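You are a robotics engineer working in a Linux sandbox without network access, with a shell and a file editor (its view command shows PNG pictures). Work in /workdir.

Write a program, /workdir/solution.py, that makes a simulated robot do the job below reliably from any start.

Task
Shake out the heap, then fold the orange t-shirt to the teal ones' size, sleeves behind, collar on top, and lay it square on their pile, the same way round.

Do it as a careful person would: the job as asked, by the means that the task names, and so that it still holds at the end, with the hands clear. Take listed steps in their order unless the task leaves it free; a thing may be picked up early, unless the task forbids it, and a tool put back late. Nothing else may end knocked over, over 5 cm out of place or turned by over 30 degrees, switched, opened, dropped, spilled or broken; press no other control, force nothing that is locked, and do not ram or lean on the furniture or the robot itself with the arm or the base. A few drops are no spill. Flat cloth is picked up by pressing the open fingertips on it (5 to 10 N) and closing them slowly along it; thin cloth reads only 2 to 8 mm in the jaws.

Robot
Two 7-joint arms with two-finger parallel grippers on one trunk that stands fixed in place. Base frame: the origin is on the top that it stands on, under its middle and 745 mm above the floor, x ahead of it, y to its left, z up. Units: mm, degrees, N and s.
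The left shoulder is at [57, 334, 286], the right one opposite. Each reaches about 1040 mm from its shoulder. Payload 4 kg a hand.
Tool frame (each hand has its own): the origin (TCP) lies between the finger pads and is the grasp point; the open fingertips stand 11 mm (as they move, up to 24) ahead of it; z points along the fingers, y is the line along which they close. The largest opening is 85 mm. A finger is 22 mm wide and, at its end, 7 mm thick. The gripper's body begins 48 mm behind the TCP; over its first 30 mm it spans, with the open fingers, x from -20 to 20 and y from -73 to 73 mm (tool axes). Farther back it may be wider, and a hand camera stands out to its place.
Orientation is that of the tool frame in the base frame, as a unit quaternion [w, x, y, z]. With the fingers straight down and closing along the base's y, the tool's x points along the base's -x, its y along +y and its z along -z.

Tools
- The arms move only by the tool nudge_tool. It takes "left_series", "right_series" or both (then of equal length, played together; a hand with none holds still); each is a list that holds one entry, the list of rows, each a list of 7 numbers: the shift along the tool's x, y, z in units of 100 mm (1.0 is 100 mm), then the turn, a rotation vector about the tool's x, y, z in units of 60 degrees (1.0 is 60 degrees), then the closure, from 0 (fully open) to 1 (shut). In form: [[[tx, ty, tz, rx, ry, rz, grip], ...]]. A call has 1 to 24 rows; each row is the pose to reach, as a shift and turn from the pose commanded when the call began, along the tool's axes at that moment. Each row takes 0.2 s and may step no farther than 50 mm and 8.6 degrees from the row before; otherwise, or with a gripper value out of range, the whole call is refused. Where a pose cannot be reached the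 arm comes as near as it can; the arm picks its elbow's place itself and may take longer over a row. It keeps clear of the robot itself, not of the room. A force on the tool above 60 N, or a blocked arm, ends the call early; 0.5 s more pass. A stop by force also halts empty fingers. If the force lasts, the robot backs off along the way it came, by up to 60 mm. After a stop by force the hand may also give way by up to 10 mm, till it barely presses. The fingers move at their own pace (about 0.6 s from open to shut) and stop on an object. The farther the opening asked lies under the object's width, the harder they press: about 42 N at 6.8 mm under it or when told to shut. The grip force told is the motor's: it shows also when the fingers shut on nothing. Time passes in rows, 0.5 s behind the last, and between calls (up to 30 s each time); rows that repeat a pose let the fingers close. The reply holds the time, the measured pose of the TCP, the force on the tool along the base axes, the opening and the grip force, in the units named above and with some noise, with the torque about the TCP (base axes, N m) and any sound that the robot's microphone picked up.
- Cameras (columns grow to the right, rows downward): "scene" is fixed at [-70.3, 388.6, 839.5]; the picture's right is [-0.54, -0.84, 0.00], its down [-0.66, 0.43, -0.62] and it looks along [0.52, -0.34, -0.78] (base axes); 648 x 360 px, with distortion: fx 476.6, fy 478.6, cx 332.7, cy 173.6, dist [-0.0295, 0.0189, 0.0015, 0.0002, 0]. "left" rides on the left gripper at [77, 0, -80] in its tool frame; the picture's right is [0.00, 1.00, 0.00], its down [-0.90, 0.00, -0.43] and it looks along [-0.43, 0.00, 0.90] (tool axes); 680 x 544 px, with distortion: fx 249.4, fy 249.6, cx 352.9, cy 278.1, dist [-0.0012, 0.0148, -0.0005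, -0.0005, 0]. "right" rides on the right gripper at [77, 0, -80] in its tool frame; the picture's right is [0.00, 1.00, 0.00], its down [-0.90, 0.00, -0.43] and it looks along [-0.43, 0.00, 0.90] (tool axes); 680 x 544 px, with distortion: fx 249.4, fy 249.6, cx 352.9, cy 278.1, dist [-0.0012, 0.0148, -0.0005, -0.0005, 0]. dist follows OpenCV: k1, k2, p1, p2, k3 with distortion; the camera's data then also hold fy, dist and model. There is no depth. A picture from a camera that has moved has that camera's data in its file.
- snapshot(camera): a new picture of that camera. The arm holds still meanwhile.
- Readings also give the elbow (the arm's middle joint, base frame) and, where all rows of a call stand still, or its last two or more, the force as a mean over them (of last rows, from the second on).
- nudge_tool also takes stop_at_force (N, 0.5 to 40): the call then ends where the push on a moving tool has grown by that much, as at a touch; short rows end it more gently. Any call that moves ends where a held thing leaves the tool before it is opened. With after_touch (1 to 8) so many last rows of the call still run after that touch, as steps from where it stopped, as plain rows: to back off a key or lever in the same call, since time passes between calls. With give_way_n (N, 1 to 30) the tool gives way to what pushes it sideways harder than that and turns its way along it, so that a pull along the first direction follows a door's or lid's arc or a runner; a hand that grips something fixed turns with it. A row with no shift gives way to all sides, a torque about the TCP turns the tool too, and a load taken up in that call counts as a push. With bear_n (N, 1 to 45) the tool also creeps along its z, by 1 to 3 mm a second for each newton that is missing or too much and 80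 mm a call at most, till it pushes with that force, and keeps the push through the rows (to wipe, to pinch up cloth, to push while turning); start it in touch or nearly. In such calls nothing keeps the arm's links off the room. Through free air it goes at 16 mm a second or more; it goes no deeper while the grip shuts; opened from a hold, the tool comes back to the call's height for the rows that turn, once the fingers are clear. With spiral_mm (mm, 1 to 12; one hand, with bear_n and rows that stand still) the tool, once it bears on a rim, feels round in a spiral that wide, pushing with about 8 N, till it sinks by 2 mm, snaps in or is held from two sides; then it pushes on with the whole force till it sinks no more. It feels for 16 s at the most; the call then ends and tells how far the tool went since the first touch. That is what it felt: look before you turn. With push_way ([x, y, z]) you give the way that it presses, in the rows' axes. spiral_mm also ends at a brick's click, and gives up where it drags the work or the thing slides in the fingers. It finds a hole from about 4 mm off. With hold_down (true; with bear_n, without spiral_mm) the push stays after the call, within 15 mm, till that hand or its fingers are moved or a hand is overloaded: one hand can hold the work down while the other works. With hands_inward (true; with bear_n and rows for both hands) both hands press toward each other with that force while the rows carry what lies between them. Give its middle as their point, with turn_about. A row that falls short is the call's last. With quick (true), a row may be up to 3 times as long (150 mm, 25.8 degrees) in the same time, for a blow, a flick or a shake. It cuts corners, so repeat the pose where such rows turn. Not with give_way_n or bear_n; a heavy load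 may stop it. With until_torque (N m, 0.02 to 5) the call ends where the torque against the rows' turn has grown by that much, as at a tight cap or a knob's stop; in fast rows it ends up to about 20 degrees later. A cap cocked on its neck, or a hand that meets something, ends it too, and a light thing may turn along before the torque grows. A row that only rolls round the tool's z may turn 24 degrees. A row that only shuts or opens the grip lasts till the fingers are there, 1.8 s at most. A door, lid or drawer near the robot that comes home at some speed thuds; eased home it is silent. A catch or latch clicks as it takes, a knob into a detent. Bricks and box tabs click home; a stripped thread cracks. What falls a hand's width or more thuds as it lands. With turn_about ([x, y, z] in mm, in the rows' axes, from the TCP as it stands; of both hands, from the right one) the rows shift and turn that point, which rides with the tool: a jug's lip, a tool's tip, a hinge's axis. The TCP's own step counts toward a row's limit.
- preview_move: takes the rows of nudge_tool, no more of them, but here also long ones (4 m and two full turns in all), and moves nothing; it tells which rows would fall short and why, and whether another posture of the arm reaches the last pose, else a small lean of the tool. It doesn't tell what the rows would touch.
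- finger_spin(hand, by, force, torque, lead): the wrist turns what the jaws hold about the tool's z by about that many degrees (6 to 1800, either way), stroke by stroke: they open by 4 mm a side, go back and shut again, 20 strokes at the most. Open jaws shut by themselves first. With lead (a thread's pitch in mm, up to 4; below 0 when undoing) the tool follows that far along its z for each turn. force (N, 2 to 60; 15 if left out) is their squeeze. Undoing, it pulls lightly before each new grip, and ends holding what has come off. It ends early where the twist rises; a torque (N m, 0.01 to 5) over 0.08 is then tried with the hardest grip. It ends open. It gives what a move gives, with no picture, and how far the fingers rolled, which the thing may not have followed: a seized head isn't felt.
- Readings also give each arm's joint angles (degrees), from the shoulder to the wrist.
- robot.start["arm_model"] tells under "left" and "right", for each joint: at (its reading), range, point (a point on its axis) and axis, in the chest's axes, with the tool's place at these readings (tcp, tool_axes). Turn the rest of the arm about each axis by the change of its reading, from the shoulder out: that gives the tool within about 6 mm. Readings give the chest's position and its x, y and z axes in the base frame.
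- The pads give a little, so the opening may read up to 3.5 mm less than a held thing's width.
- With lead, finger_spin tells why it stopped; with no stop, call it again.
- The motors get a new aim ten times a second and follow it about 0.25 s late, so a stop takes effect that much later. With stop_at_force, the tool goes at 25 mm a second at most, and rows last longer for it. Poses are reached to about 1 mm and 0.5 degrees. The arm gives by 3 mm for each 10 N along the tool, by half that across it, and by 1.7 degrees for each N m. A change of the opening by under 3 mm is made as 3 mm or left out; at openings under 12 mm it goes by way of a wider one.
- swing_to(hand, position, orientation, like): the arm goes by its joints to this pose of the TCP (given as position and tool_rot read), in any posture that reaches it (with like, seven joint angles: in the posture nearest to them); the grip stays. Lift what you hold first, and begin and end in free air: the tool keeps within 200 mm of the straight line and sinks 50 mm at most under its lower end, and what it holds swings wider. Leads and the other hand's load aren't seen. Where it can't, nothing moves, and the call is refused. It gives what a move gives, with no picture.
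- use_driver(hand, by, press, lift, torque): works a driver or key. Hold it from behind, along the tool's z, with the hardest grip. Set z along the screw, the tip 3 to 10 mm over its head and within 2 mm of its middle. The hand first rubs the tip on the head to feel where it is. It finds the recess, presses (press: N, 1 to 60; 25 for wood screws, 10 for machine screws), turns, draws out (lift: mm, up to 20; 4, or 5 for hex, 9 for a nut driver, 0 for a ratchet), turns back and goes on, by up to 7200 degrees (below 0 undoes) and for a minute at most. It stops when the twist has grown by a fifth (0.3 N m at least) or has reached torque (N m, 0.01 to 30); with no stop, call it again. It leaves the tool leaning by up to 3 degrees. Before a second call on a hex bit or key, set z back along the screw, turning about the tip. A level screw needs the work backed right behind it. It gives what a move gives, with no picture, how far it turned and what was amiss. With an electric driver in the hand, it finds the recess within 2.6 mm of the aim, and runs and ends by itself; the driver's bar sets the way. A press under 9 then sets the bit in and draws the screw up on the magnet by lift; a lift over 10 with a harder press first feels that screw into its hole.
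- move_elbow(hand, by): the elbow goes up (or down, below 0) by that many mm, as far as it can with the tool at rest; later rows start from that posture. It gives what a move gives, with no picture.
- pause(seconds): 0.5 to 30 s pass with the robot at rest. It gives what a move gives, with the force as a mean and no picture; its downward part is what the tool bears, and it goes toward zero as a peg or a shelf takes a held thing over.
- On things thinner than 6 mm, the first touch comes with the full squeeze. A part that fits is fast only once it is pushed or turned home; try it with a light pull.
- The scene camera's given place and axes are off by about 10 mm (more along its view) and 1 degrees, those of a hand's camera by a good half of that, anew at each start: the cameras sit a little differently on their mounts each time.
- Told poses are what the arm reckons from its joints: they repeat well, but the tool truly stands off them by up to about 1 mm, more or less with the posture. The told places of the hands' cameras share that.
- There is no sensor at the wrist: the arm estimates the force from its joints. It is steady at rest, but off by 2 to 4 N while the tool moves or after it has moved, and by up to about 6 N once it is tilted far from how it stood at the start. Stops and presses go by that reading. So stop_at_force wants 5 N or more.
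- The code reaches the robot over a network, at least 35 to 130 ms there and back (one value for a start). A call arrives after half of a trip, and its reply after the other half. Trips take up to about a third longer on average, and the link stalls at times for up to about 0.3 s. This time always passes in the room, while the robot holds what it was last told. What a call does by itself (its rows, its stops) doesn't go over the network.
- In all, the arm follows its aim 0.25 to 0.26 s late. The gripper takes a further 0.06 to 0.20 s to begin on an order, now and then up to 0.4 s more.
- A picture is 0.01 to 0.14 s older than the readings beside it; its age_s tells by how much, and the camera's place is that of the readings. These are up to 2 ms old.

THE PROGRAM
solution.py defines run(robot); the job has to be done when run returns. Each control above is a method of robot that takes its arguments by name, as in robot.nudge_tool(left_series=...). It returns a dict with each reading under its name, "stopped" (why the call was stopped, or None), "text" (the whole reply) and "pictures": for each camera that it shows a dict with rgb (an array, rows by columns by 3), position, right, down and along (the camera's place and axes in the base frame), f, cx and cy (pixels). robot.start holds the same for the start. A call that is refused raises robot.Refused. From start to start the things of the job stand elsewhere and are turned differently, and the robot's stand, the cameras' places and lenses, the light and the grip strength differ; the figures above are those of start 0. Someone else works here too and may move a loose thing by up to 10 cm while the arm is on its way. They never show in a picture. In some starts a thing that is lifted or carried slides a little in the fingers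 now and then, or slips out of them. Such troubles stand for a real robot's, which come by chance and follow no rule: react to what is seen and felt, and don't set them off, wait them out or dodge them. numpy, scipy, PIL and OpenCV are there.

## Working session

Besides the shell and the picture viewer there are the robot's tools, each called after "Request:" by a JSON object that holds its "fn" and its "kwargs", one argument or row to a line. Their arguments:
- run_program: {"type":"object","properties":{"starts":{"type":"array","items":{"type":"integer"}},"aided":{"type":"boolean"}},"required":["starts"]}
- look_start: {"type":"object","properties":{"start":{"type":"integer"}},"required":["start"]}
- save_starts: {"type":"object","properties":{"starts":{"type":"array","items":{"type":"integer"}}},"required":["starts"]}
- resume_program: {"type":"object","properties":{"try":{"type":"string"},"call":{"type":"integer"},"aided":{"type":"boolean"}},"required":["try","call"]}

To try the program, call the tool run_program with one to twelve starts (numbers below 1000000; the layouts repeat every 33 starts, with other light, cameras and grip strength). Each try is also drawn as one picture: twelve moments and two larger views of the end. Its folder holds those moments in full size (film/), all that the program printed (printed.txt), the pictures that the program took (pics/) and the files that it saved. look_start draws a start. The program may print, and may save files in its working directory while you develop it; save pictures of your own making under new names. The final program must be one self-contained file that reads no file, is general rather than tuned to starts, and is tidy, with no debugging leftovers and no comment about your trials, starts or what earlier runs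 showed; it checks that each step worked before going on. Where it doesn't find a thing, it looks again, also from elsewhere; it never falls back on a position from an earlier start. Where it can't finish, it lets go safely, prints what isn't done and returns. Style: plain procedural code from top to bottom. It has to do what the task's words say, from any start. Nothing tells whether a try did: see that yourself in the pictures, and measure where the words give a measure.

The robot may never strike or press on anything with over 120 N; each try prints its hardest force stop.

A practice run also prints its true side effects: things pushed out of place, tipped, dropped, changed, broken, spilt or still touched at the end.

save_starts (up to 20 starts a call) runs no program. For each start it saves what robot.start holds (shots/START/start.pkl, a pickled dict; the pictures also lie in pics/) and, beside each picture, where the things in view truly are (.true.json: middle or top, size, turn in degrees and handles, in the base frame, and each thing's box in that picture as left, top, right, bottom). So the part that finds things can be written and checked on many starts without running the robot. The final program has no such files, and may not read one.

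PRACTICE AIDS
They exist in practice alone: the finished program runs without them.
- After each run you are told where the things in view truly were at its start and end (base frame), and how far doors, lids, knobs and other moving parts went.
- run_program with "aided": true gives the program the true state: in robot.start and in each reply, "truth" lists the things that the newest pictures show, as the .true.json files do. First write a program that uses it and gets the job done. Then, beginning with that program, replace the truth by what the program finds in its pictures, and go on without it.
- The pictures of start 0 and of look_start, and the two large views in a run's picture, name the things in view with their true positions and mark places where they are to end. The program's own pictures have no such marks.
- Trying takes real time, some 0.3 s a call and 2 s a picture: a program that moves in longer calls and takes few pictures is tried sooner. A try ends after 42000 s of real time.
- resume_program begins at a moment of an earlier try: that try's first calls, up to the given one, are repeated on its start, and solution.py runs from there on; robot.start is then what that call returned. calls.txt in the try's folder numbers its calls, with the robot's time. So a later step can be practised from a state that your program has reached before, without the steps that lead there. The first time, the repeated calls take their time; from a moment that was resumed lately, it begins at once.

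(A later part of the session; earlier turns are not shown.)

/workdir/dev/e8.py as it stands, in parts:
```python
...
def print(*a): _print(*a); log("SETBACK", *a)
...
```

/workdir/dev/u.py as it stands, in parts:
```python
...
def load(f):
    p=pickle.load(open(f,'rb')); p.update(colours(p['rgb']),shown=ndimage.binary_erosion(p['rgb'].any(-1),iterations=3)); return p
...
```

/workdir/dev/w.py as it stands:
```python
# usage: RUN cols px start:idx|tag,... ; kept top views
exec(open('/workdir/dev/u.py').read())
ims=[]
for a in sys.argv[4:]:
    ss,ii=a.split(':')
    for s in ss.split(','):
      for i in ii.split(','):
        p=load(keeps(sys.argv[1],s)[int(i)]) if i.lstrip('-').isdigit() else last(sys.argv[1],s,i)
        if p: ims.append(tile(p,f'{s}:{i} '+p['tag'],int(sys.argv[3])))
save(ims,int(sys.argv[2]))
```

Request:
{"fn": "run_program", "kwargs": {
  "starts": [198,200,202,203,215,220,221,223,208,218,225,206]
}}

```text
start 198: the program ran to its end; ended at 317 s after 193 calls; force stops 0; side effects: none; picture: runs/015_start198/film.png
truly, at the start (base frame, mm): orange t-shirt middle [182.0, 73.0, 31.0], its own corners (two of the hem, then the upper outer ends) [[212.0, 56.0, 8.0], [200.0, 80.0, 1.0], [209.0, 173.0, 1.0], [125.0, -13.0, 2.0]], the middle of its top edge [141.0, 95.0, 2.0], 21% lying open; folded teal t-shirt middle [468.0, 211.0, 36.0], turned 71.0 degrees; folded teal t-shirt middle [474.0, 220.0, 15.0], turned 69.0 degrees; linen tray middle [471.0, 215.0, 6.0], turned 70.0 degrees
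truly, at the end (base frame, mm): orange t-shirt middle [486.0, 201.0, 62.0], its own corners (two of the hem, then the upper outer ends) [[382.0, 179.0, 55.0], [416.0, 259.0, 48.0], [477.0, 187.0, 58.0], [451.0, 206.0, 66.0]], the middle of its top edge [384.0, 237.0, 48.0], 28% lying open; folded teal t-shirt middle [467.0, 209.0, 36.0], turned 71.0 degrees; folded teal t-shirt middle [473.0, 218.0, 15.0], turned 68.0 degrees; linen tray middle [470.0, 213.0, 6.0], turned 70.0 degrees

start 200: the program ran to its end; ended at 300 s after 179 calls; force stops 0; side effects: none; picture: runs/015_start200/film.png
truly, at the start (base frame, mm): orange t-shirt middle [200.0, -152.0, 31.0], its own corners (two of the hem, then the upper outer ends) [[232.0, -163.0, 8.0], [215.0, -142.0, 1.0], [205.0, -49.0, 1.0], [161.0, -249.0, 2.0]], the middle of its top edge [154.0, -140.0, 2.0], 21% lying open; folded teal t-shirt middle [412.0, 49.0, 36.0], turned 25.0 degrees; folded teal t-shirt middle [419.0, 49.0, 15.0], turned 23.0 degrees; linen tray middle [417.0, 50.0, 6.0], turned 24.0 degrees
truly, at the end (base frame, mm): orange t-shirt middle [427.0, 28.0, 64.0], its own corners (two of the hem, then the upper outer ends) [[336.0, 79.0, 52.0], [459.0, 130.0, 53.0], [410.0, 25.0, 65.0], [399.0, 64.0, 63.0]], the middle of its top edge [392.0, 135.0, 48.0], 28% lying open; folded teal t-shirt middle [414.0, 49.0, 36.0], turned 25.0 degrees; folded teal t-shirt middle [421.0, 48.0, 15.0], turned 23.0 degrees; linen tray middle [419.0, 50.0, 6.0], turned 24.0 degrees

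start 202: the program ran to its end; ended at 277 s after 163 calls; force stops 0; side effects: none; picture: runs/015_start202/film.png
truly, at the start (base frame, mm): orange t-shirt middle [237.0, -49.0, 31.0], its own corners (two of the hem, then the upper outer ends) [[268.0, -62.0, 8.0], [254.0, -39.0, 1.0], [253.0, 54.0, 1.0], [189.0, -140.0, 2.0]], the middle of its top edge [194.0, -31.0, 2.0], 21% lying open; folded teal t-shirt middle [450.0, 133.0, 36.0], turned 35.0 degrees; folded teal t-shirt middle [461.0, 140.0, 15.0], turned 32.0 degrees; linen tray middle [455.0, 135.0, 6.0], turned 33.0 degrees
truly, at the end (base frame, mm): orange t-shirt middle [458.0, 124.0, 62.0], its own corners (two of the hem, then the upper outer ends) [[356.0, 153.0, 49.0], [483.0, 200.0, 54.0], [447.0, 128.0, 51.0], [406.0, 167.0, 72.0]], the middle of its top edge [394.0, 220.0, 48.0], 29% lying open; folded teal t-shirt middle [447.0, 133.0, 36.0], turned 35.0 degrees; folded teal t-shirt middle [459.0, 139.0, 15.0], turned 32.0 degrees; linen tray middle [452.0, 134.0, 6.0], turned 34.0 degrees
Not done: the shirt is not quite the size of the others.

start 203: the program ran to its end; ended at 315 s after 186 calls; force stops 0; side effects: none; picture: runs/015_start203/film.png
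truly, at the start (base frame, mm): orange t-shirt middle [133.0, -128.0, 31.0], its own corners (two of the hem, then the upper outer ends) [[160.0, -148.0, 8.0], [151.0, -123.0, 1.0], [172.0, -31.0, 1.0], [66.0, -206.0, 2.0]], the middle of its top edge [94.0, -101.0, 2.0], 21% lying open; folded teal t-shirt middle [434.0, 108.0, 36.0], turned 73.0 degrees; folded teal t-shirt middle [440.0, 118.0, 15.0], turned 70.0 degrees; linen tray middle [436.0, 113.0, 6.0], turned 72.0 degrees
truly, at the end (base frame, mm): orange t-shirt middle [465.0, 100.0, 62.0], its own corners (two of the hem, then the upper outer ends) [[336.0, 33.0, 40.0], [423.0, 195.0, 48.0], [505.0, 147.0, 69.0], [451.0, 121.0, 64.0]], the middle of its top edge [349.0, 119.0, 48.0], 29% lying open; folded teal t-shirt middle [432.0, 108.0, 36.0], turned 72.0 degrees; folded teal t-shirt middle [439.0, 117.0, 15.0], turned 70.0 degrees; linen tray middle [435.0, 112.0, 6.0], turned 71.0 degrees
shake_out: the orange cloth seems to have moved.
Not done: the shirt is not quite the size of the others.

start 215: the program ran to its end; ended at 287 s after 159 calls; force stops 0; side effects: none; picture: runs/015_start215/film.png
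truly, at the start (base frame, mm): orange t-shirt middle [261.0, -87.0, 31.0], its own corners (two of the hem, then the upper outer ends) [[282.0, -113.0, 8.0], [280.0, -86.0, 1.0], [321.0, -2.0, 1.0], [177.0, -148.0, 2.0]], the middle of its top edge [229.0, -52.0, 2.0], 21% lying open; folded teal t-shirt middle [491.0, 97.0, 36.0], turned 73.0 degrees; folded teal t-shirt middle [498.0, 107.0, 15.0], turned 70.0 degrees; linen tray middle [494.0, 101.0, 6.0], turned 71.0 degrees
truly, at the end (base frame, mm): orange t-shirt middle [505.0, 107.0, 60.0], its own corners (two of the hem, then the upper outer ends) [[427.0, 84.0, 48.0], [442.0, 153.0, 48.0], [443.0, 190.0, 52.0], [450.0, 114.0, 60.0]], the middle of its top edge [397.0, 142.0, 48.0], 30% lying open; folded teal t-shirt middle [491.0, 97.0, 36.0], turned 73.0 degrees; folded teal t-shirt middle [498.0, 107.0, 15.0], turned 70.0 degrees; linen tray middle [494.0, 101.0, 6.0], turned 71.0 degrees
truly, parts that move: balcony door left sash slides from 0 (shut) to 600 (open) mm: 0 at the start, 0 to 0 on the way, 0 at the end
Not done: the shirt is not folded to size.

start 220: the program ran to its end; ended at 302 s after 171 calls; force stops 0; side effects: none; picture: runs/015_start220/film.png
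truly, at the start (base frame, mm): orange t-shirt middle [159.0, -158.0, 31.0], its own corners (two of the hem, then the upper outer ends) [[191.0, -168.0, 8.0], [175.0, -147.0, 1.0], [165.0, -54.0, 1.0], [119.0, -254.0, 2.0]], the middle of its top edge [113.0, -145.0, 2.0], 22% lying open; folded teal t-shirt middle [371.0, 1.0, 36.0], turned 40.0 degrees; folded teal t-shirt middle [382.0, 9.0, 15.0], turned 37.0 degrees; linen tray middle [376.0, 3.0, 6.0], turned 39.0 degrees
truly, at the end (base frame, mm): orange t-shirt middle [391.0, -14.0, 62.0], its own corners (two of the hem, then the upper outer ends) [[267.0, 49.0, 56.0], [373.0, 93.0, 71.0], [408.0, -16.0, 57.0], [368.0, -22.0, 62.0]], the middle of its top edge [310.0, 57.0, 56.0], 26% lying open; folded teal t-shirt middle [374.0, 1.0, 36.0], turned 40.0 degrees; folded teal t-shirt middle [385.0, 9.0, 15.0], turned 37.0 degrees; linen tray middle [378.0, 4.0, 6.0], turned 39.0 degrees

start 221: the program ran to its end; ended at 294 s after 173 calls; force stops 0; side effects: none; picture: runs/015_start221/film.png
truly, at the start (base frame, mm): orange t-shirt middle [166.0, -194.0, 31.0], its own corners (two of the hem, then the upper outer ends) [[200.0, -195.0, 8.0], [178.0, -179.0, 1.0], [143.0, -93.0, 1.0], [155.0, -297.0, 2.0]], the middle of its top edge [119.0, -194.0, 2.0], 22% lying open; folded teal t-shirt middle [396.0, 33.0, 36.0], turned 51.0 degrees; folded teal t-shirt middle [398.0, 38.0, 15.0], turned 49.0 degrees; linen tray middle [400.0, 37.0, 6.0], turned 50.0 degrees
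truly, at the end (base frame, mm): orange t-shirt middle [421.0, 22.0, 62.0], its own corners (two of the hem, then the upper outer ends) [[337.0, 28.0, 61.0], [394.0, 142.0, 50.0], [362.0, 24.0, 62.0], [440.0, -12.0, 58.0]], the middle of its top edge [331.0, 100.0, 48.0], 28% lying open; folded teal t-shirt middle [400.0, 34.0, 36.0], turned 51.0 degrees; linen tray middle [404.0, 37.0, 6.0], turned 50.0 degrees
Not done: the shirt is not quite the size of the others.

start 223: the program ran to its end; ended at 248 s after 136 calls; force stops 0; side effects: none; picture: runs/015_start223/film.png
truly, at the start (base frame, mm): orange t-shirt middle [250.0, -95.0, 31.0], its own corners (two of the hem, then the upper outer ends) [[281.0, -109.0, 8.0], [267.0, -87.0, 1.0], [268.0, 7.0, 1.0], [200.0, -186.0, 2.0]], the middle of its top edge [207.0, -77.0, 2.0], 21% lying open; folded teal t-shirt middle [465.0, 171.0, 36.0], turned 44.0 degrees; folded teal t-shirt middle [473.0, 177.0, 15.0], turned 41.0 degrees; linen tray middle [470.0, 174.0, 6.0], turned 43.0 degrees
truly, at the end (base frame, mm): orange t-shirt middle [484.0, 154.0, 62.0], its own corners (two of the hem, then the upper outer ends) [[385.0, 184.0, 54.0], [465.0, 253.0, 62.0], [470.0, 208.0, 54.0], [479.0, 165.0, 56.0]], the middle of its top edge [384.0, 220.0, 48.0], 29% lying open; folded teal t-shirt middle [465.0, 171.0, 36.0], turned 44.0 degrees; folded teal t-shirt middle [473.0, 177.0, 15.0], turned 41.0 degrees; linen tray middle [470.0, 174.0, 6.0], turned 43.0 degrees
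truly, parts that move: balcony door left sash slides from 0 (shut) to 600 (open) mm: 0 at the start, 0 to 0 on the way, 0 at the end
Not done: the collar is not seen in the middle on top.

start 208: the program ran to its end; ended at 302 s after 175 calls; force stops 0; side effects: none; picture: runs/015_start208/film.png
truly, at the start (base frame, mm): orange t-shirt middle [217.0, 94.0, 31.0], its own corners (two of the hem, then the upper outer ends) [[249.0, 104.0, 8.0], [224.0, 112.0, 1.0], [162.0, 182.0, 1.0], [241.0, -7.0, 2.0]], the middle of its top edge [173.0, 78.0, 2.0], 21% lying open; folded teal t-shirt middle [280.0, 311.0, 36.0], turned 86.0 degrees; folded teal t-shirt middle [282.0, 323.0, 15.0], turned 84.0 degrees; linen tray middle [282.0, 316.0, 6.0], turned 85.0 degrees
truly, at the end (base frame, mm): orange t-shirt middle [298.0, 314.0, 62.0], its own corners (two of the hem, then the upper outer ends) [[210.0, 292.0, 48.0], [219.0, 374.0, 56.0], [284.0, 335.0, 71.0], [260.0, 325.0, 52.0]], the middle of its top edge [175.0, 320.0, 48.0], 30% lying open; folded teal t-shirt middle [280.0, 311.0, 36.0], turned 86.0 degrees; folded teal t-shirt middle [282.0, 323.0, 15.0], turned 84.0 degrees; linen tray middle [282.0, 316.0, 6.0], turned 85.0 degrees
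truly, parts that move: balcony door left sash slides from 0 (shut) to 600 (open) mm: 0 at the start, 0 to 0 on the way, 0 at the end
Not done: the shirt is not quite the size of the others.

start 218: the program ran to its end; ended at 250 s after 142 calls; force stops 0; side effects: none; picture: runs/015_start218/film.png
truly, at the start (base frame, mm): orange t-shirt middle [236.0, 29.0, 31.0], its own corners (two of the hem, then the upper outer ends) [[267.0, 44.0, 8.0], [240.0, 48.0, 1.0], [169.0, 109.0, 1.0], [273.0, -67.0, 2.0]], the middle of its top edge [194.0, 8.0, 2.0], 21% lying open; folded teal t-shirt middle [276.0, 345.0, 36.0], turned 90.0 degrees; folded teal t-shirt middle [277.0, 354.0, 15.0], turned 87.0 degrees; linen tray middle [277.0, 350.0, 6.0], turned 89.0 degrees
truly, at the end (base frame, mm): orange t-shirt middle [299.0, 351.0, 61.0], its own corners (two of the hem, then the upper outer ends) [[216.0, 285.0, 49.0], [218.0, 404.0, 58.0], [244.0, 383.0, 58.0], [266.0, 363.0, 56.0]], the middle of its top edge [183.0, 340.0, 48.0], 31% lying open; folded teal t-shirt middle [276.0, 345.0, 36.0], turned 90.0 degrees; linen tray middle [277.0, 350.0, 6.0], turned 89.0 degrees
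truly, parts that move: balcony door left sash slides from 0 (shut) to 600 (open) mm: 0 at the start, 0 to 0 on the way, 0 at the end
Not done: the shirt is not quite the size of the others.

start 225: the program ran to its end; ended at 255 s after 135 calls; force stops 0; side effects: none; picture: runs/015_start225/film.png
truly, at the start (base frame, mm): orange t-shirt middle [297.0, 41.0, 31.0], its own corners (two of the hem, then the upper outer ends) [[326.0, 59.0, 8.0], [299.0, 60.0, 1.0], [222.0, 114.0, 1.0], [344.0, -51.0, 2.0]], the middle of its top edge [257.0, 16.0, 2.0], 21% lying open; folded teal t-shirt middle [305.0, 338.0, 36.0], turned 69.0 degrees; folded teal t-shirt middle [310.0, 342.0, 15.0], turned 67.0 degrees; linen tray middle [308.0, 342.0, 6.0], turned 68.0 degrees
truly, at the end (base frame, mm): orange t-shirt middle [321.0, 332.0, 60.0], its own corners (two of the hem, then the upper outer ends) [[234.0, 328.0, 66.0], [269.0, 409.0, 52.0], [277.0, 327.0, 64.0], [293.0, 343.0, 53.0]], the middle of its top edge [204.0, 368.0, 48.0], 31% lying open; folded teal t-shirt middle [305.0, 338.0, 36.0], turned 69.0 degrees; folded teal t-shirt middle [310.0, 342.0, 15.0], turned 67.0 degrees; linen tray middle [308.0, 342.0, 6.0], turned 68.0 degrees
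truly, parts that move: balcony door left sash slides from 0 (shut) to 600 (open) mm: 0 at the start, 0 to 0 on the way, 0 at the end

start 206: the program ran to its end; ended at 222 s after 132 calls; force stops 0; side effects: none; picture: runs/015_start206/film.png
truly, at the start (base frame, mm): orange t-shirt middle [430.0, -153.0, 31.0], its own corners (two of the hem, then the upper outer ends) [[456.0, -132.0, 8.0], [430.0, -133.0, 1.0], [347.0, -90.0, 1.0], [488.0, -239.0, 2.0]], the middle of its top edge [394.0, -183.0, 2.0], 21% lying open; balcony door left sash middle [312.0, -741.0, 362.0], slid to 0.0 (shut 0.0, open 600.0); folded teal t-shirt middle [437.0, 144.0, 36.0], turned 86.0 degrees; folded teal t-shirt middle [439.0, 156.0, 15.0], turned 84.0 degrees; linen tray middle [439.0, 149.0, 6.0], turned 85.0 degrees
truly, at the end (base frame, mm): orange t-shirt middle [453.0, 148.0, 63.0], its own corners (two of the hem, then the upper outer ends) [[381.0, 89.0, 48.0], [360.0, 223.0, 58.0], [426.0, 148.0, 64.0], [420.0, 155.0, 58.0]], the middle of its top edge [344.0, 156.0, 48.0], 28% lying open; folded teal t-shirt middle [437.0, 144.0, 36.0], turned 86.0 degrees; folded teal t-shirt middle [439.0, 156.0, 15.0], turned 84.0 degrees; linen tray middle [439.0, 149.0, 6.0], turned 85.0 degrees
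truly, parts that move: balcony door left sash slides from 0 (shut) to 600 (open) mm: 0 at the start, 0 to 0 on the way, 0 at the end
Not done: the shirt is not quite the size of the others.
```

```bash
cd /workdir; python3 dev/w.py 015 6 270 198,200,202,203,215,220:shake,flat,left,right,half,pile; cp pics/v.png pics/v1.png; python3 dev/w.py 015 6 270 221,223,208,218,225,206:shake,flat,left,right,half,pile; for s in 198 200 202 203 215 220 221 223 208 218 225 206; do echo $s $(grep -h "^STEP" runs/015_start${s}*/log.txt | cut -c6- | tr '\n' ' '); grep -h "^REP \(right\|half\|pile\)" runs/015_start${s}*/log.txt | cut -c5-190 | sed 's/\.0//g; s/t [0-9]* cov [0-9.]* //; s/, /,/g' | head -5; done
```

```text
198 tray shake flat flat left right half pile tray
right tall 432 edge -10 [85,93,95,95,92] [85,88,93,96,100]
half tall 214 [187,186,189,190,189]
pile tall 219 [205,205,196,191,188] beyond [[3,-15],[2,18]] 4.5 True True collar [108,-12]
200 tray shake flat left right half pile tray
right tall 415 edge -10 [90,94,96,93,90] [85,95,102,101,97]
half tall 207 [204,196,194,190,190]
pile tall 221 [195,209,202,203,205] beyond [[8,-15],[13,9]] -0.3 True True collar [109,-12]
202 tray shake flat left right half pile tray
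right tall 439 edge -14 [83,92,94,95,97] [93,95,99,96,97]
half tall 215 [197,196,195,194,191]
pile tall 231 [204,212,204,197,197] beyond [[0,0],[12,14]] 1.6 True True collar [115,-8]
203 tray shake shake flat left right half pile tray
right tall 435 edge -15 [84,95,100,101,107] [93,94,101,101,96]
half tall 213 [206,196,198,202,199]
pile tall 222 [192,205,200,201,198] beyond [[11,-18],[9,20]] 6.5 True False collar [108,-4]
215 shake flat left right half pile pile
right tall 413 edge -19 [84,91,90,102,102] [86,90,93,93,96]
half tall 210 [181,185,206,202,192]
pile tall 251 [165,209,205,187,169] beyond [[17,-10],[30,3]] -10.6 False True collar [115,8]
pile tall 244 [181,231,216,195,175] beyond [[2,4],[37,8]] -7.6 False True collar [112,10]
220 tray shake flat left right half pile tray
right tall 430 edge 18 [86,92,94,98,102] [84,91,90,88,75]
half tall 207 [186,188,186,178,173]
pile tall 226 [177,192,191,190,185] beyond [[4,-5],[2,1]] -0.5 True True collar [107,20]
221 tray shake flat left right half pile tray
right tall 435 edge 1 [88,88,89,88,85] [85,92,99,98,101]
half tall 213 [197,196,193,193,189]
pile tall 240 [178,196,198,187,194] beyond [[8,-5],[20,8]] -4.1 True True collar [114,8]
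223 shake flat left right half pile
right tall 413 edge 0 [78,92,97,104,110] [93,96,95,99,108]
half tall 219 [188,199,200,214,202]
pile tall 235 [194,201,197,194,196] beyond [[11,-8],[15,9]] -2.8 True False collar [107,28]
208 shake flat shake flat left right half pile
right tall 412 edge -17 [82,90,93,98,106] [86,98,100,100,103]
half tall 214 [193,196,205,208,199]
pile tall 240 [197,220,215,203,199] beyond [[3,4],[23,10]] -3 True True collar [120,4]
218 shake flat left right half pile
right tall 410 edge -1 [84,93,100,103,106] [90,95,94,93,100]
half tall 215 [198,201,204,212,190]
pile tall 229 [214,222,208,198,193] beyond [[5,-6],[24,11]] 1.1 True True collar [110,10]
225 shake flat left right half pile
right tall 416 edge -10 [86,90,98,104,100] [79,84,93,98,97]
half tall 216 [196,203,208,202,188]
pile tall 235 [197,205,202,203,200] beyond [[1,3],[7,13]] -0.1 True True collar [116,6]
206 shake flat left right half pile
right tall 427 edge -29 [87,89,92,92,94] [84,91,92,88,102]
half tall 214 [188,189,191,196,193]
pile tall 235 [190,214,209,199,190] beyond [[2,-7],[21,10]] -5.2 True True collar [111,8]
```

View /workdir/pics/v1.png

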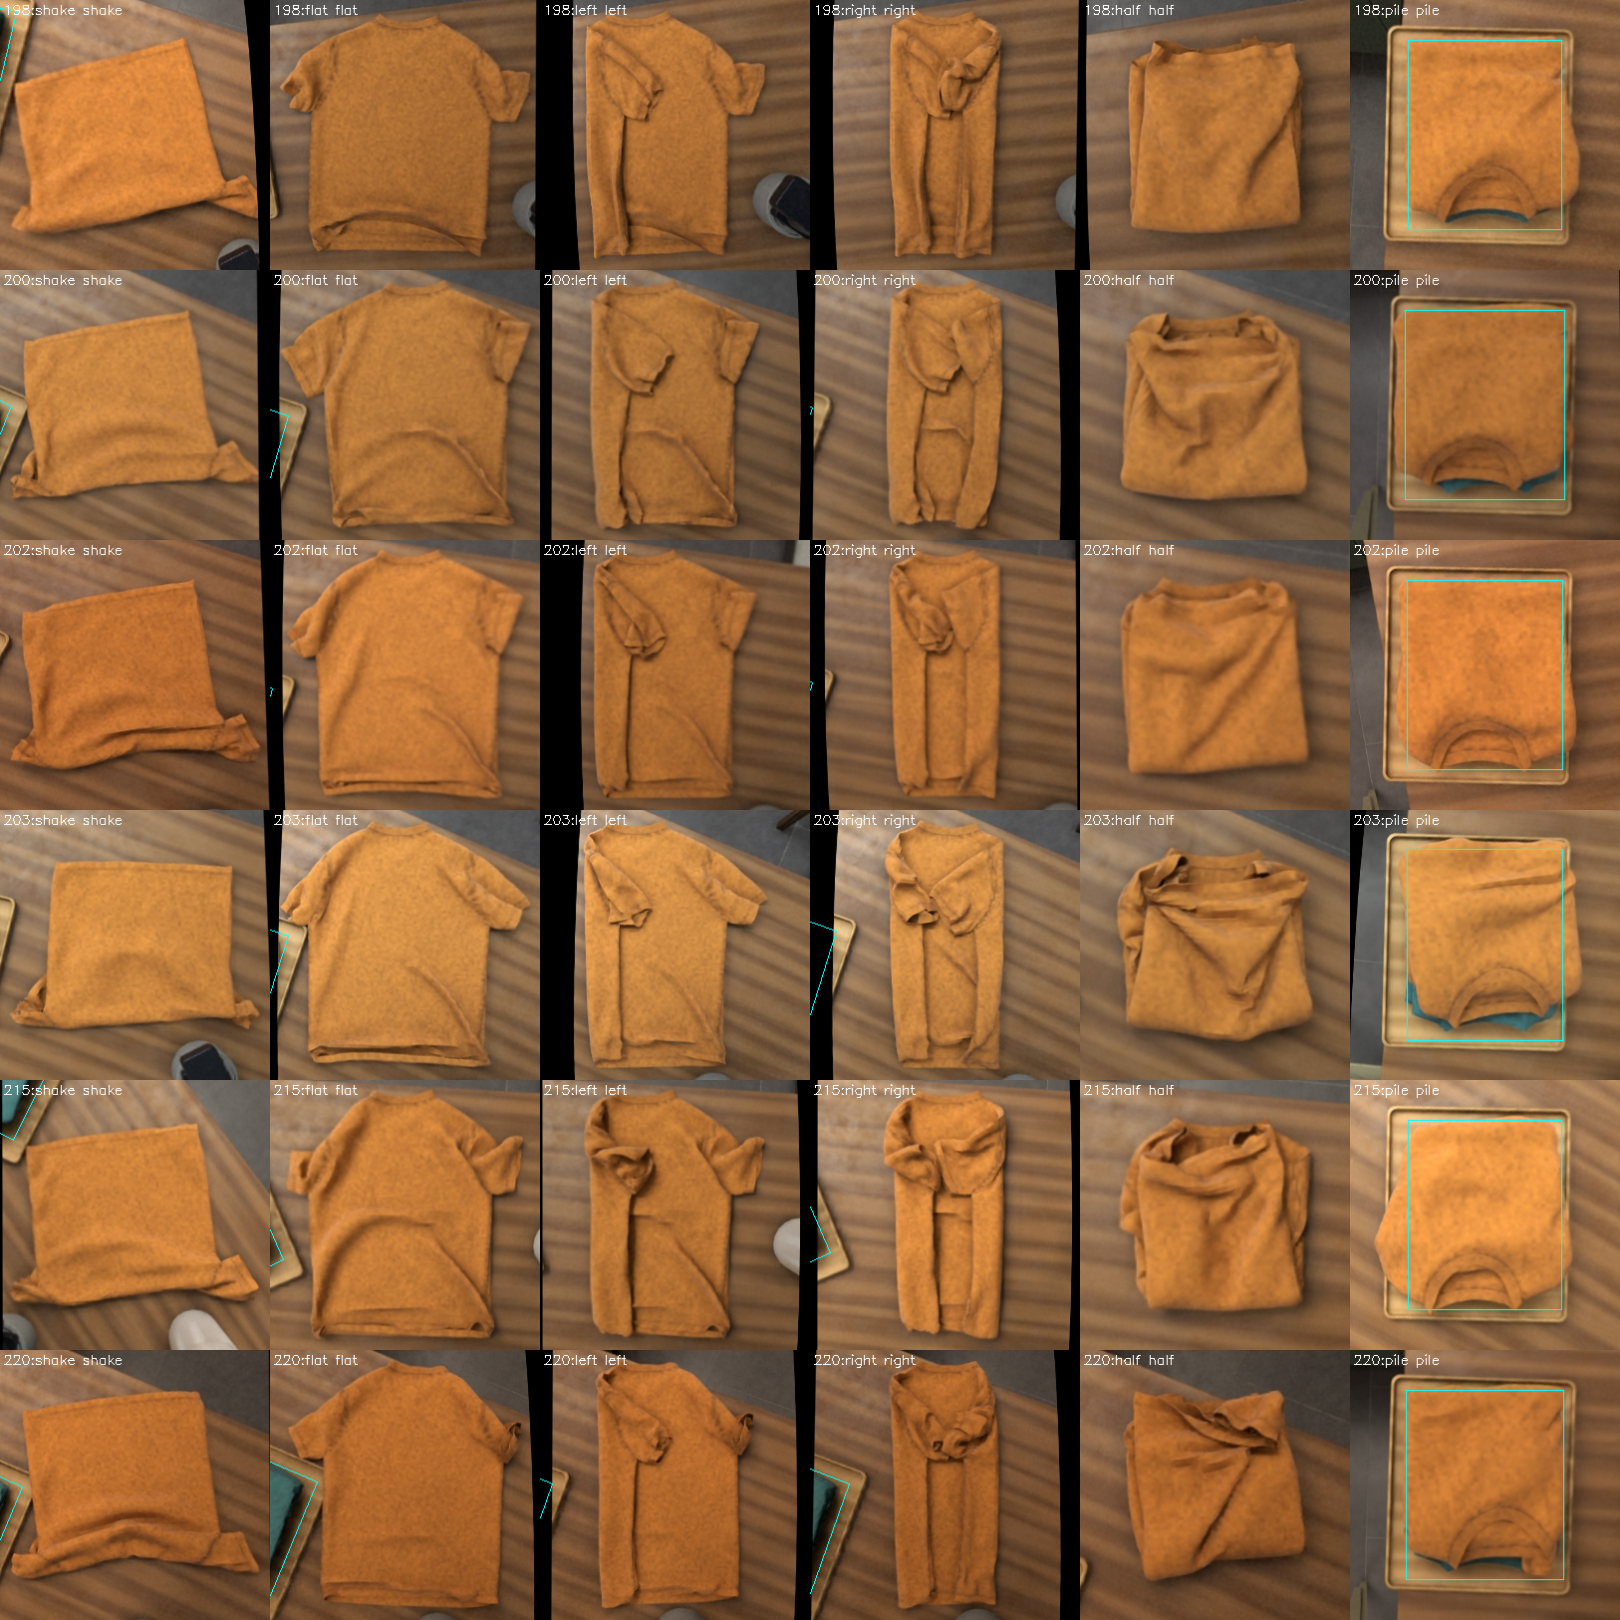

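View /workdir/pics/v.png

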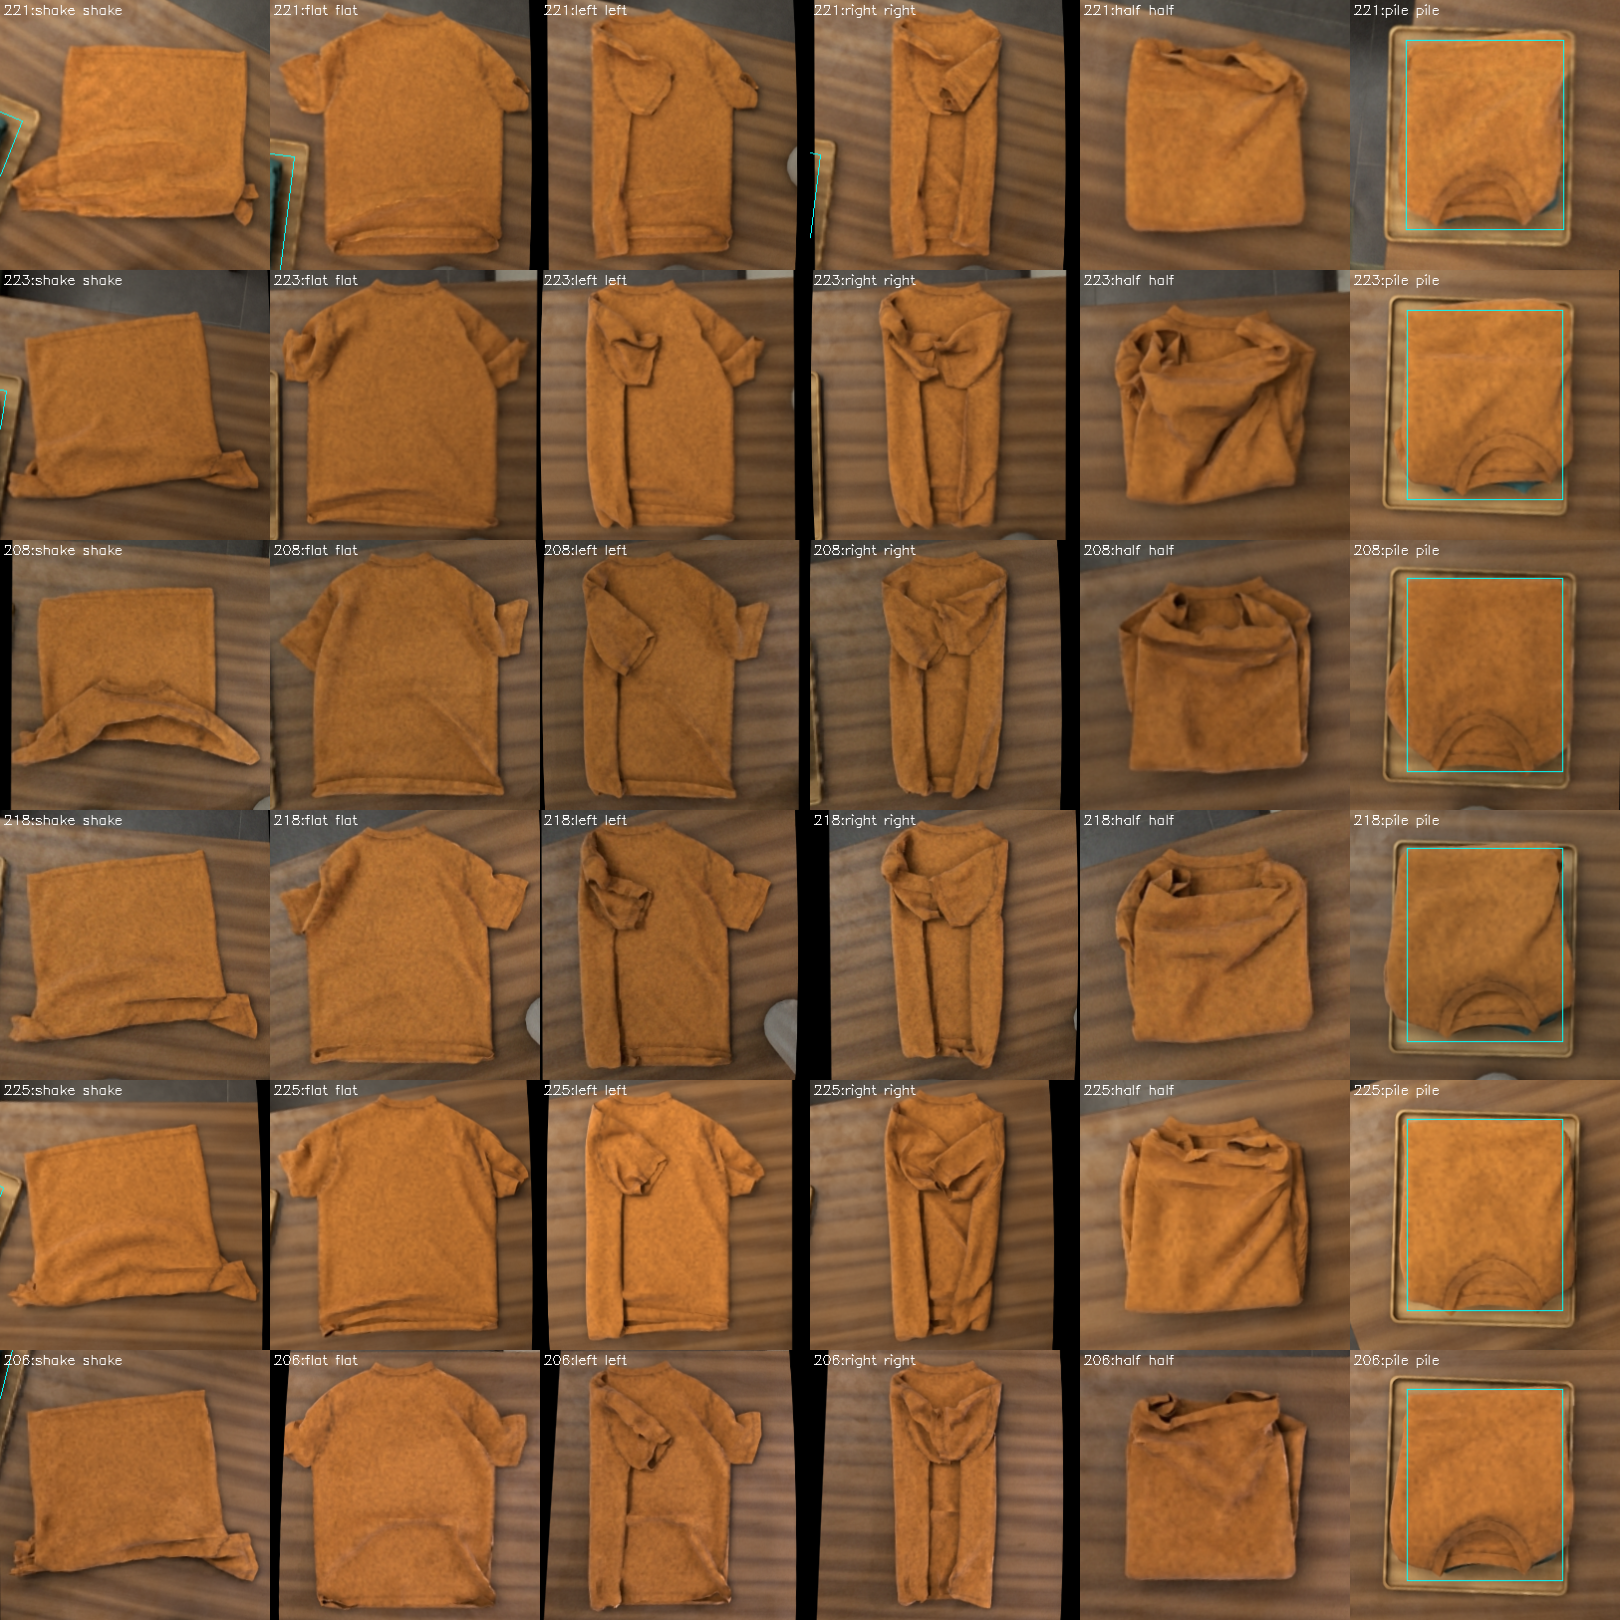

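```bash
cd /workdir; python3 dev/w.py 015 3 480 200,215,223,208:flat 198:2,3; awk '/^STEP flat/{f=1} /^REP flat/{exit} f' runs/015_start215/log.txt | grep nudge | sed 's/ sw [0-9]* j \[[^]]*\]//g; s/, /,/g' | cut -c1-190
```

```text
42 nudge_tool t=87.7 real 2028 | [262,-108,293,102,-1,3] g 72.1 F [1,-2,1] | [452,-407,287,282,3,-1] g 72.4 F [0,-1,1]
43 nudge_tool t=89.5 real 2032 | [303,-65,197,104,-1,2] g 58.8 F [1,-1,0] | [435,-337,193,284,1,0] g 58.5 F [1,-2,0]
44 nudge_tool t=90.7 real 2036 | [345,-23,100,106,-1,1] g 44.9 F [1,-1,1] | [415,-264,99,286,0,0] g 45.2 F [0,-1,-1]
48 nudge_tool t=95.2 real 2133 | [344,-25,2,107,-1,4] g 4.8 F [0,-2,8] | [415,-266,2,287,0,1] g 6.5 F [-3,0,9]
49 nudge_tool t=99.6 real 2255 | [571,-259,446,49,-32,24] g 4.4 F [1,-1,3] | [405,-448,445,229,-1,-7] g 2.7 F [1,-1,-1]
50 nudge_tool t=104.8 real 2397 | [226,44,15,49,-12,7] g 4.4 F [2,-4,0] | [60,-145,15,229,-6,12] g 2.7 F [0,-2,0]
51 nudge_tool t=106.5 real 2441 | [226,45,18,49,-12,7] g 30.3 F [0,-2,-1] | [60,-145,18,229,-6,12] g 29.9 F [0,-1,-1]
52 nudge_tool t=108.3 real 2481 | [211,63,129,49,-8,1] g 30.3 F [2,-2,2] | [36,-131,129,229,-22,5] g 29.9 F [0,-2,0]
53 nudge_tool t=110.1 real 2499 | [265,42,216,48,1,-5] g 49.0 F [1,-1,0] | [207,-197,213,193,-3,12] g 49.0 F [1,0,0]
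56 nudge_tool t=117.0 real 2523 | [246,-18,303,48,0,-3] g 66.6 F [0,-2,0] | [387,-258,297,168,9,7] g 67.3 F [0,1,-1]
58 nudge_tool t=120.2 real 2534 | [286,-130,389,48,-1,2] g 85.3 F [0,-2,1] | [485,-254,380,142,5,1] g 85.3 F [0,0,0]
```

View /workdir/pics/v.png

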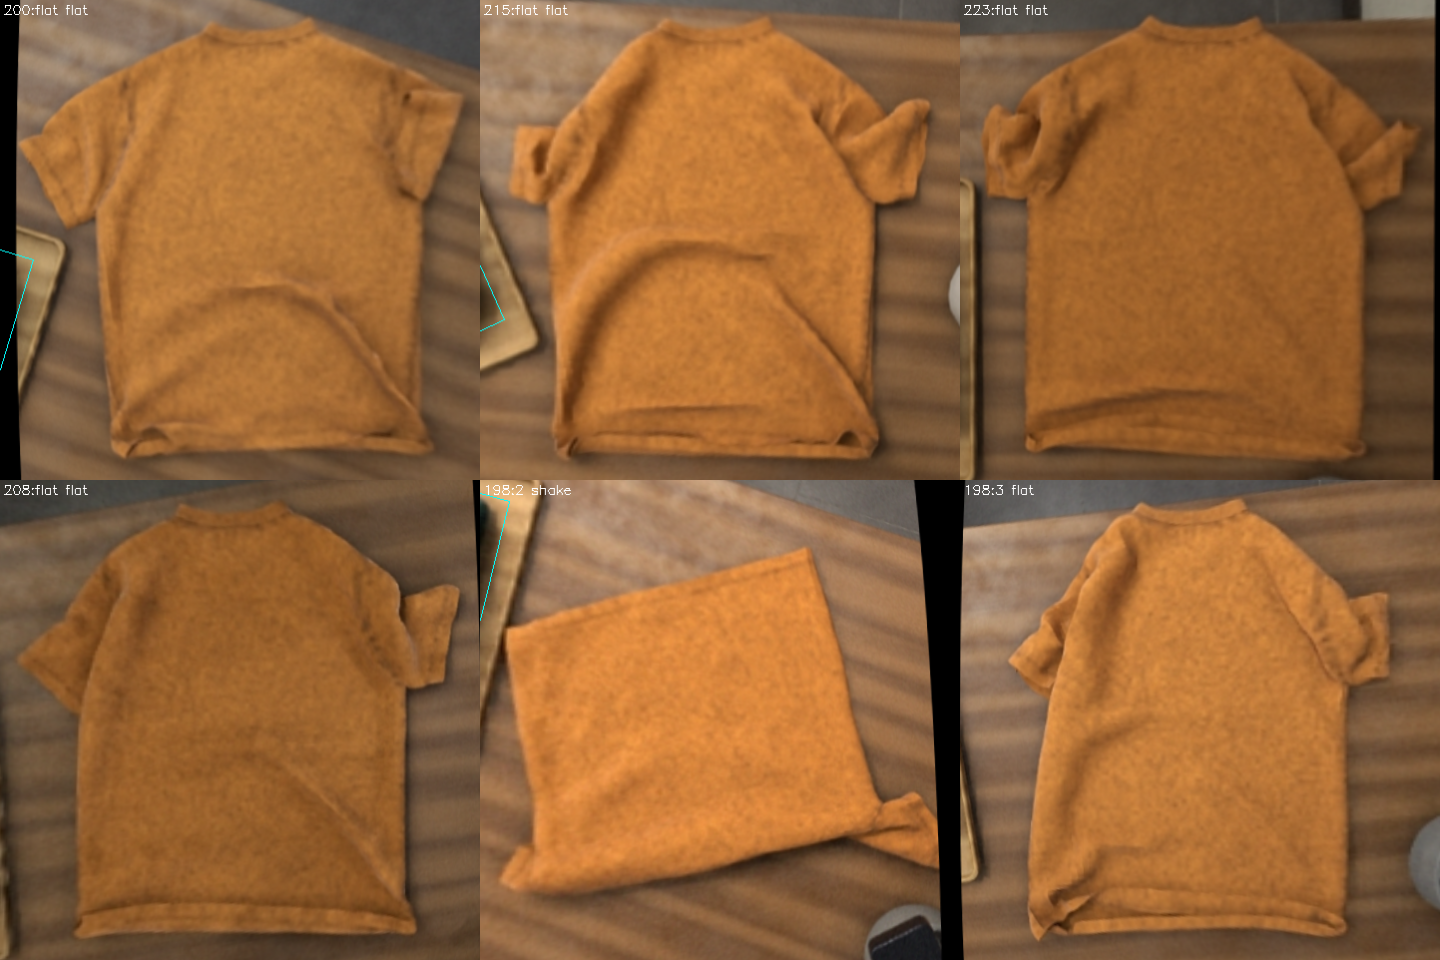

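```bash
cd /workdir && grep -h "^REP shake" runs/015_start*/log.txt | cut -c11-60 | tr '\n' ';'; echo; grep -h "^REP flat" runs/015_start*/log.txt | cut -c10-160 | sed 's/\.0\b//g; s/, /,/g'; grep -n "start\b\|V\[" dev/e7.py | head -8; python3 - <<'EOF'
import pickle
for s in (1,6,8,9,12,13,14,16,19,21,24,26,28,29,30,31):
    d=pickle.load(open(f'/workdir/shots/{s}/start.pkl','rb')); print(s,d['left_position'],end='; ')
EOF
head -3 runs/015_start206/calls.txt | cut -c1-200
```

```text
t 128 cov 2.59 hem 308 edge -44;t 126 cov 2.69 hem 298 edge -33;t 128 cov 2.66 hem 300 edge -76;t 100 cov 0.79 hem 201 edge -150;t 139 cov 2.53 hem 301 edge -88;t 86 cov 2.59 hem 302 edge -184;t 82 cov 2.46 hem 295 edge -64;t 157 cov 2.58 hem 307 edge -63;t 86 cov 2.73 hem 304 edge -39;t 91 cov 2.71 hem 306 edge -24;t 128 cov 2.73 hem 304 edge 11;t 124 cov 2.72 hem 303 edge -21;t 87 cov 2.72 hem 305 edge 15;t 95 cov 2.64 hem 304 edge -40;
t 160 cov 3.41 tall 417 edge -4 [158,152,139,157,98] [154,155,156,198,114] hem [-0,-0,-8]
t 193 cov 3.82 tall 424 edge -10 [160,162,163,214,137] [159,160,161,223,128] hem [-7,0,3]
t 156 cov 3.58 tall 413 edge -9 [149,156,160,230,144] [152,152,156,178,148] hem [-7,0,-3]
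t 153 cov 3.65 tall 418 edge -10 [155,157,160,202,126] [155,157,159,184,142] hem [-7,-0,-10]
t 174 cov 3.62 tall 417 edge -9 [155,156,156,195,121] [155,155,161,230,132] hem [-4,-0,-8]
t 120 cov 3.70 tall 429 edge -22 [151,156,157,208,127] [154,158,161,217,128] hem [4,0,2]
t 116 cov 3.39 tall 414 edge -14 [151,142,143,188,114] [144,149,150,223,133] hem [7,0,-11]
t 186 cov 3.44 tall 406 edge -11 [157,155,152,194,122] [155,157,161,206,120] hem [-0,0,-4]
t 120 cov 3.46 tall 413 edge -15 [152,150,156,187,101] [148,149,153,203,123] hem [2,-0,-5]
t 130 cov 3.58 tall 412 edge 1 [159,159,162,199,115] [159,159,160,226,131] hem [7,0,-6]
t 171 cov 3.67 tall 429 edge 16 [159,158,162,227,133] [159,160,157,181,104] hem [-0,-0,6]
t 159 cov 3.83 tall 436 edge 4 [158,159,161,231,141] [161,161,162,206,121] hem [-1,-0,4]
t 138 cov 3.62 tall 414 edge 3 [161,162,161,205,134] [160,161,159,201,121] hem [4,-0,-1]
t 137 cov 3.68 tall 412 edge -5 [159,159,158,217,149] [159,158,159,214,129] hem [-3,-0,1]
1 [483.1, 249.8, 295.6]; 6 [421.7, 182.9, 281.6]; 8 [454.8, 67.5, 371.8]; 9 [415.0, 198.5, 262.6]; 12 [458.9, -26.1, 371.4]; 13 [371.2, 271.1, 351.0]; 14 [416.1, 195.3, 335.1]; 16 [444.7, 116.9, 270.7]; 19 [430.5, 161.2, 274.1]; 21 [539.6, 63.8, 301.6]; 24 [425.1, 175.4, 315.7]; 26 [450.5, 90.8, 298.4]; 28 [457.3, 49.4, 371.7]; 29 [355.8, 122.1, 371.0]; 30 [424.1, 340.1, 355.4]; 31 [531.2, 412.6, 263.1]; 1 13.6 s swing_to
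2 18.0 s swing_to
3 18.8 s nudge_tool
```

```bash
cd /workdir; cut -c1-250 dev/lay2.py | head; grep -n "VARS\|layout" dev/e7.py | cut -c1-200 | head; ls runs | tail -3; grep -h "^REP heap" runs/015_start*/log.txt | cut -c10-90; sed -n '/^def shake_out/,/^def fold_side/p' src/e_cloth.py
```

```text
LAYOUTS = {'0': {'a': -45, 'front': 390.0, 'left': 725.0, 'tray': [471.0, 215.0], 'yaw': 70.0, 'heap': [182.0, 73.0], 'ends': [[209.0, 173.0], [125.0, -13.0]]}, '1': {'a': 0, 'front': 645.0, 'left': 580.0, 'tray': [353.0, 257.0], 'yaw': 95.0, 'heap':
30:    V = VARS.get(int(i), VARS[0]); log("REP", i, list(V.values()))
48:VARS = {0: mk(0, 0, 90, (40, 4), (14, 50)), 2: mk(20, 0, 90, (60, -6), (18, 60)), 5: mk(0, 20, 105, (60, -6), (14, 50)), 15: mk(20, 20, 90, (40, 4), (10, 45)),
52:VARS[22] = VARS.pop(5)
53:for _i in VARS: VARS[_i]["fold"] = 1 if _i in (8, 13, 15, 21) else -1
015_start221
015_start223
015_start225
t 62 cov 0.81 [109.  88.] 38.914052573277274 [390. 720. 410. 370.]
t 88 cov 0.83 [109.  88.] 38.914052573277274 [390. 720. 410. 370.]
t 45 cov 0.79 [109.  90.] 41.469980587941905 [490. 565. 310. 525.]
t 70 cov 0.78 [109.  90.] 41.469980587941905 [490. 565. 310. 525.]
t 52 cov 0.78 [109.  88.] 39.731424717739 [490. 720. 315. 370.]
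t 88 cov 0.82 [109.  88.] 39.731424717739 [490. 720. 315. 370.]
t 44 cov 0.77 [110.  88.] 39.44889208755734 [440. 620. 355. 475.]
t 79 cov 0.76 [110.  88.] 39.44889208755734 [440. 620. 355. 475.]
t 45 cov 0.81 [110.  89.] 39.365896640373904 [690. 420. 110. 675.]
t 44 cov 0.82 [111.  89.] 37.957883220968995 [535. 615. 260. 475.]
t 47 cov 0.76 [109.  87.] 39.48002965973288 [540. 660. 255. 420.]
t 50 cov 0.80 [111.  88.] 41.846920359717586 [485. 615. 315. 475.]
t 49 cov 0.76 [108.  90.] 40.42849089143999 [440. 520. 360. 330.]
t 74 cov 0.76 [108.  90.] 40.42849089143999 [440. 520. 360. 330.]
t 54 cov 0.80 [109.  90.] 39.66038432679966 [490. 520. 315. 550.]
t 80 cov 0.80 [109.  90.] 39.66038432679966 [490. 520. 315. 550.]
t 52 cov 0.78 [109.  88.] 39.88037533518832 [490. 720. 310. 375.]
t 58 cov 0.81 [109.  88.] 40.59299973430112 [535. 570. 260. 525.]
def shake_out(deeper):
    """Lift the shirt by two far ends, draw them apart, shake it, and draw it toward the robot onto the table."""
    (middle, way, half), air = between(far_ends()), frame(np.array([420, 0]), S["room"][1] / 2)
    drop = np.clip(np.abs(local(S["shirt"]["edge"], middle, way)[:, 0]).max() - 25, 225, 330)
    heap, half, widest, z = frame(middle, way), half - 6 - deeper, 2.45 * S["pile"]["half"][1], max(320, drop + 40)
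    path = [[heap(0, s * half, 0, 90, opening, (0, s * 15)) for s in SIDES] for opening in (45, 0)]
    half = min(half + 20, widest - 10)
    pairs = take(path + both(heap, [(0, half, 130, 0)]) + both(air, [(0, half, z + 50, 0), (0, widest, z + 30, 0)]))
    track(pairs[:2])
    check_held()
    try:
        track(pairs[2:], 10, stop_at_force=6)
        half = widest
    except Setback:
        half = length(S["aim"][0, :2] - S["aim"][1, :2]) / 2 - 12
    check_held()
    low, high = onward(both(air, [(0, half - 4, z, 0), (0, half - 8, min(z + 110, 490), 0)]))
    track([low] + [high, high, low, low] * 3, 140)
    check_held()
    _, hem, way = spread_room([tray_place()], half, drop)[0]
    path = both(frame(hem, way), np.c_[spread_path(half, drop), np.zeros(4)])
    expect(hem - (drop / 2 + 15) * unit(way), way, 390, 5, 1)
    lay(onward(path + leaving(path[-1], [shift(way, 0, s * 12, 12) for s in SIDES])), 1)


def lay_flat(deeper):
    """Lift the shirt by the corners of its hem and draw it toward the robot onto the table, so that it lies face down."""
    middle, way, half = between(hem_corners())
    now, half, inward = frame(middle, way), half - 14, -S["shirt"]["end"] * (12 + deeper)
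    hem, way = S["room"]
    path = both(now, [(inward, half, -1, 0)], 45) + both(now, [(inward, half, -1, 0), (2 * inward, half, 70, 0)])
    path += both(frame(hem, way), [(330, half, 400, 0), (480, half, 445, 0), (427, half, 417, 0), (362, half, 373, 0),
                                   (197, half, 190, 0), (60, half, 42, -10), (20, half, 15, -25)])
    pairs = take(path + leaving(path[-1], [shift(way, -25, s * 5) for s in SIDES]))
    expect(hem + 207 * unit(way), way, 390, 5, -1)
    lay(pairs, 3)


def fold_side(deeper, side):
```

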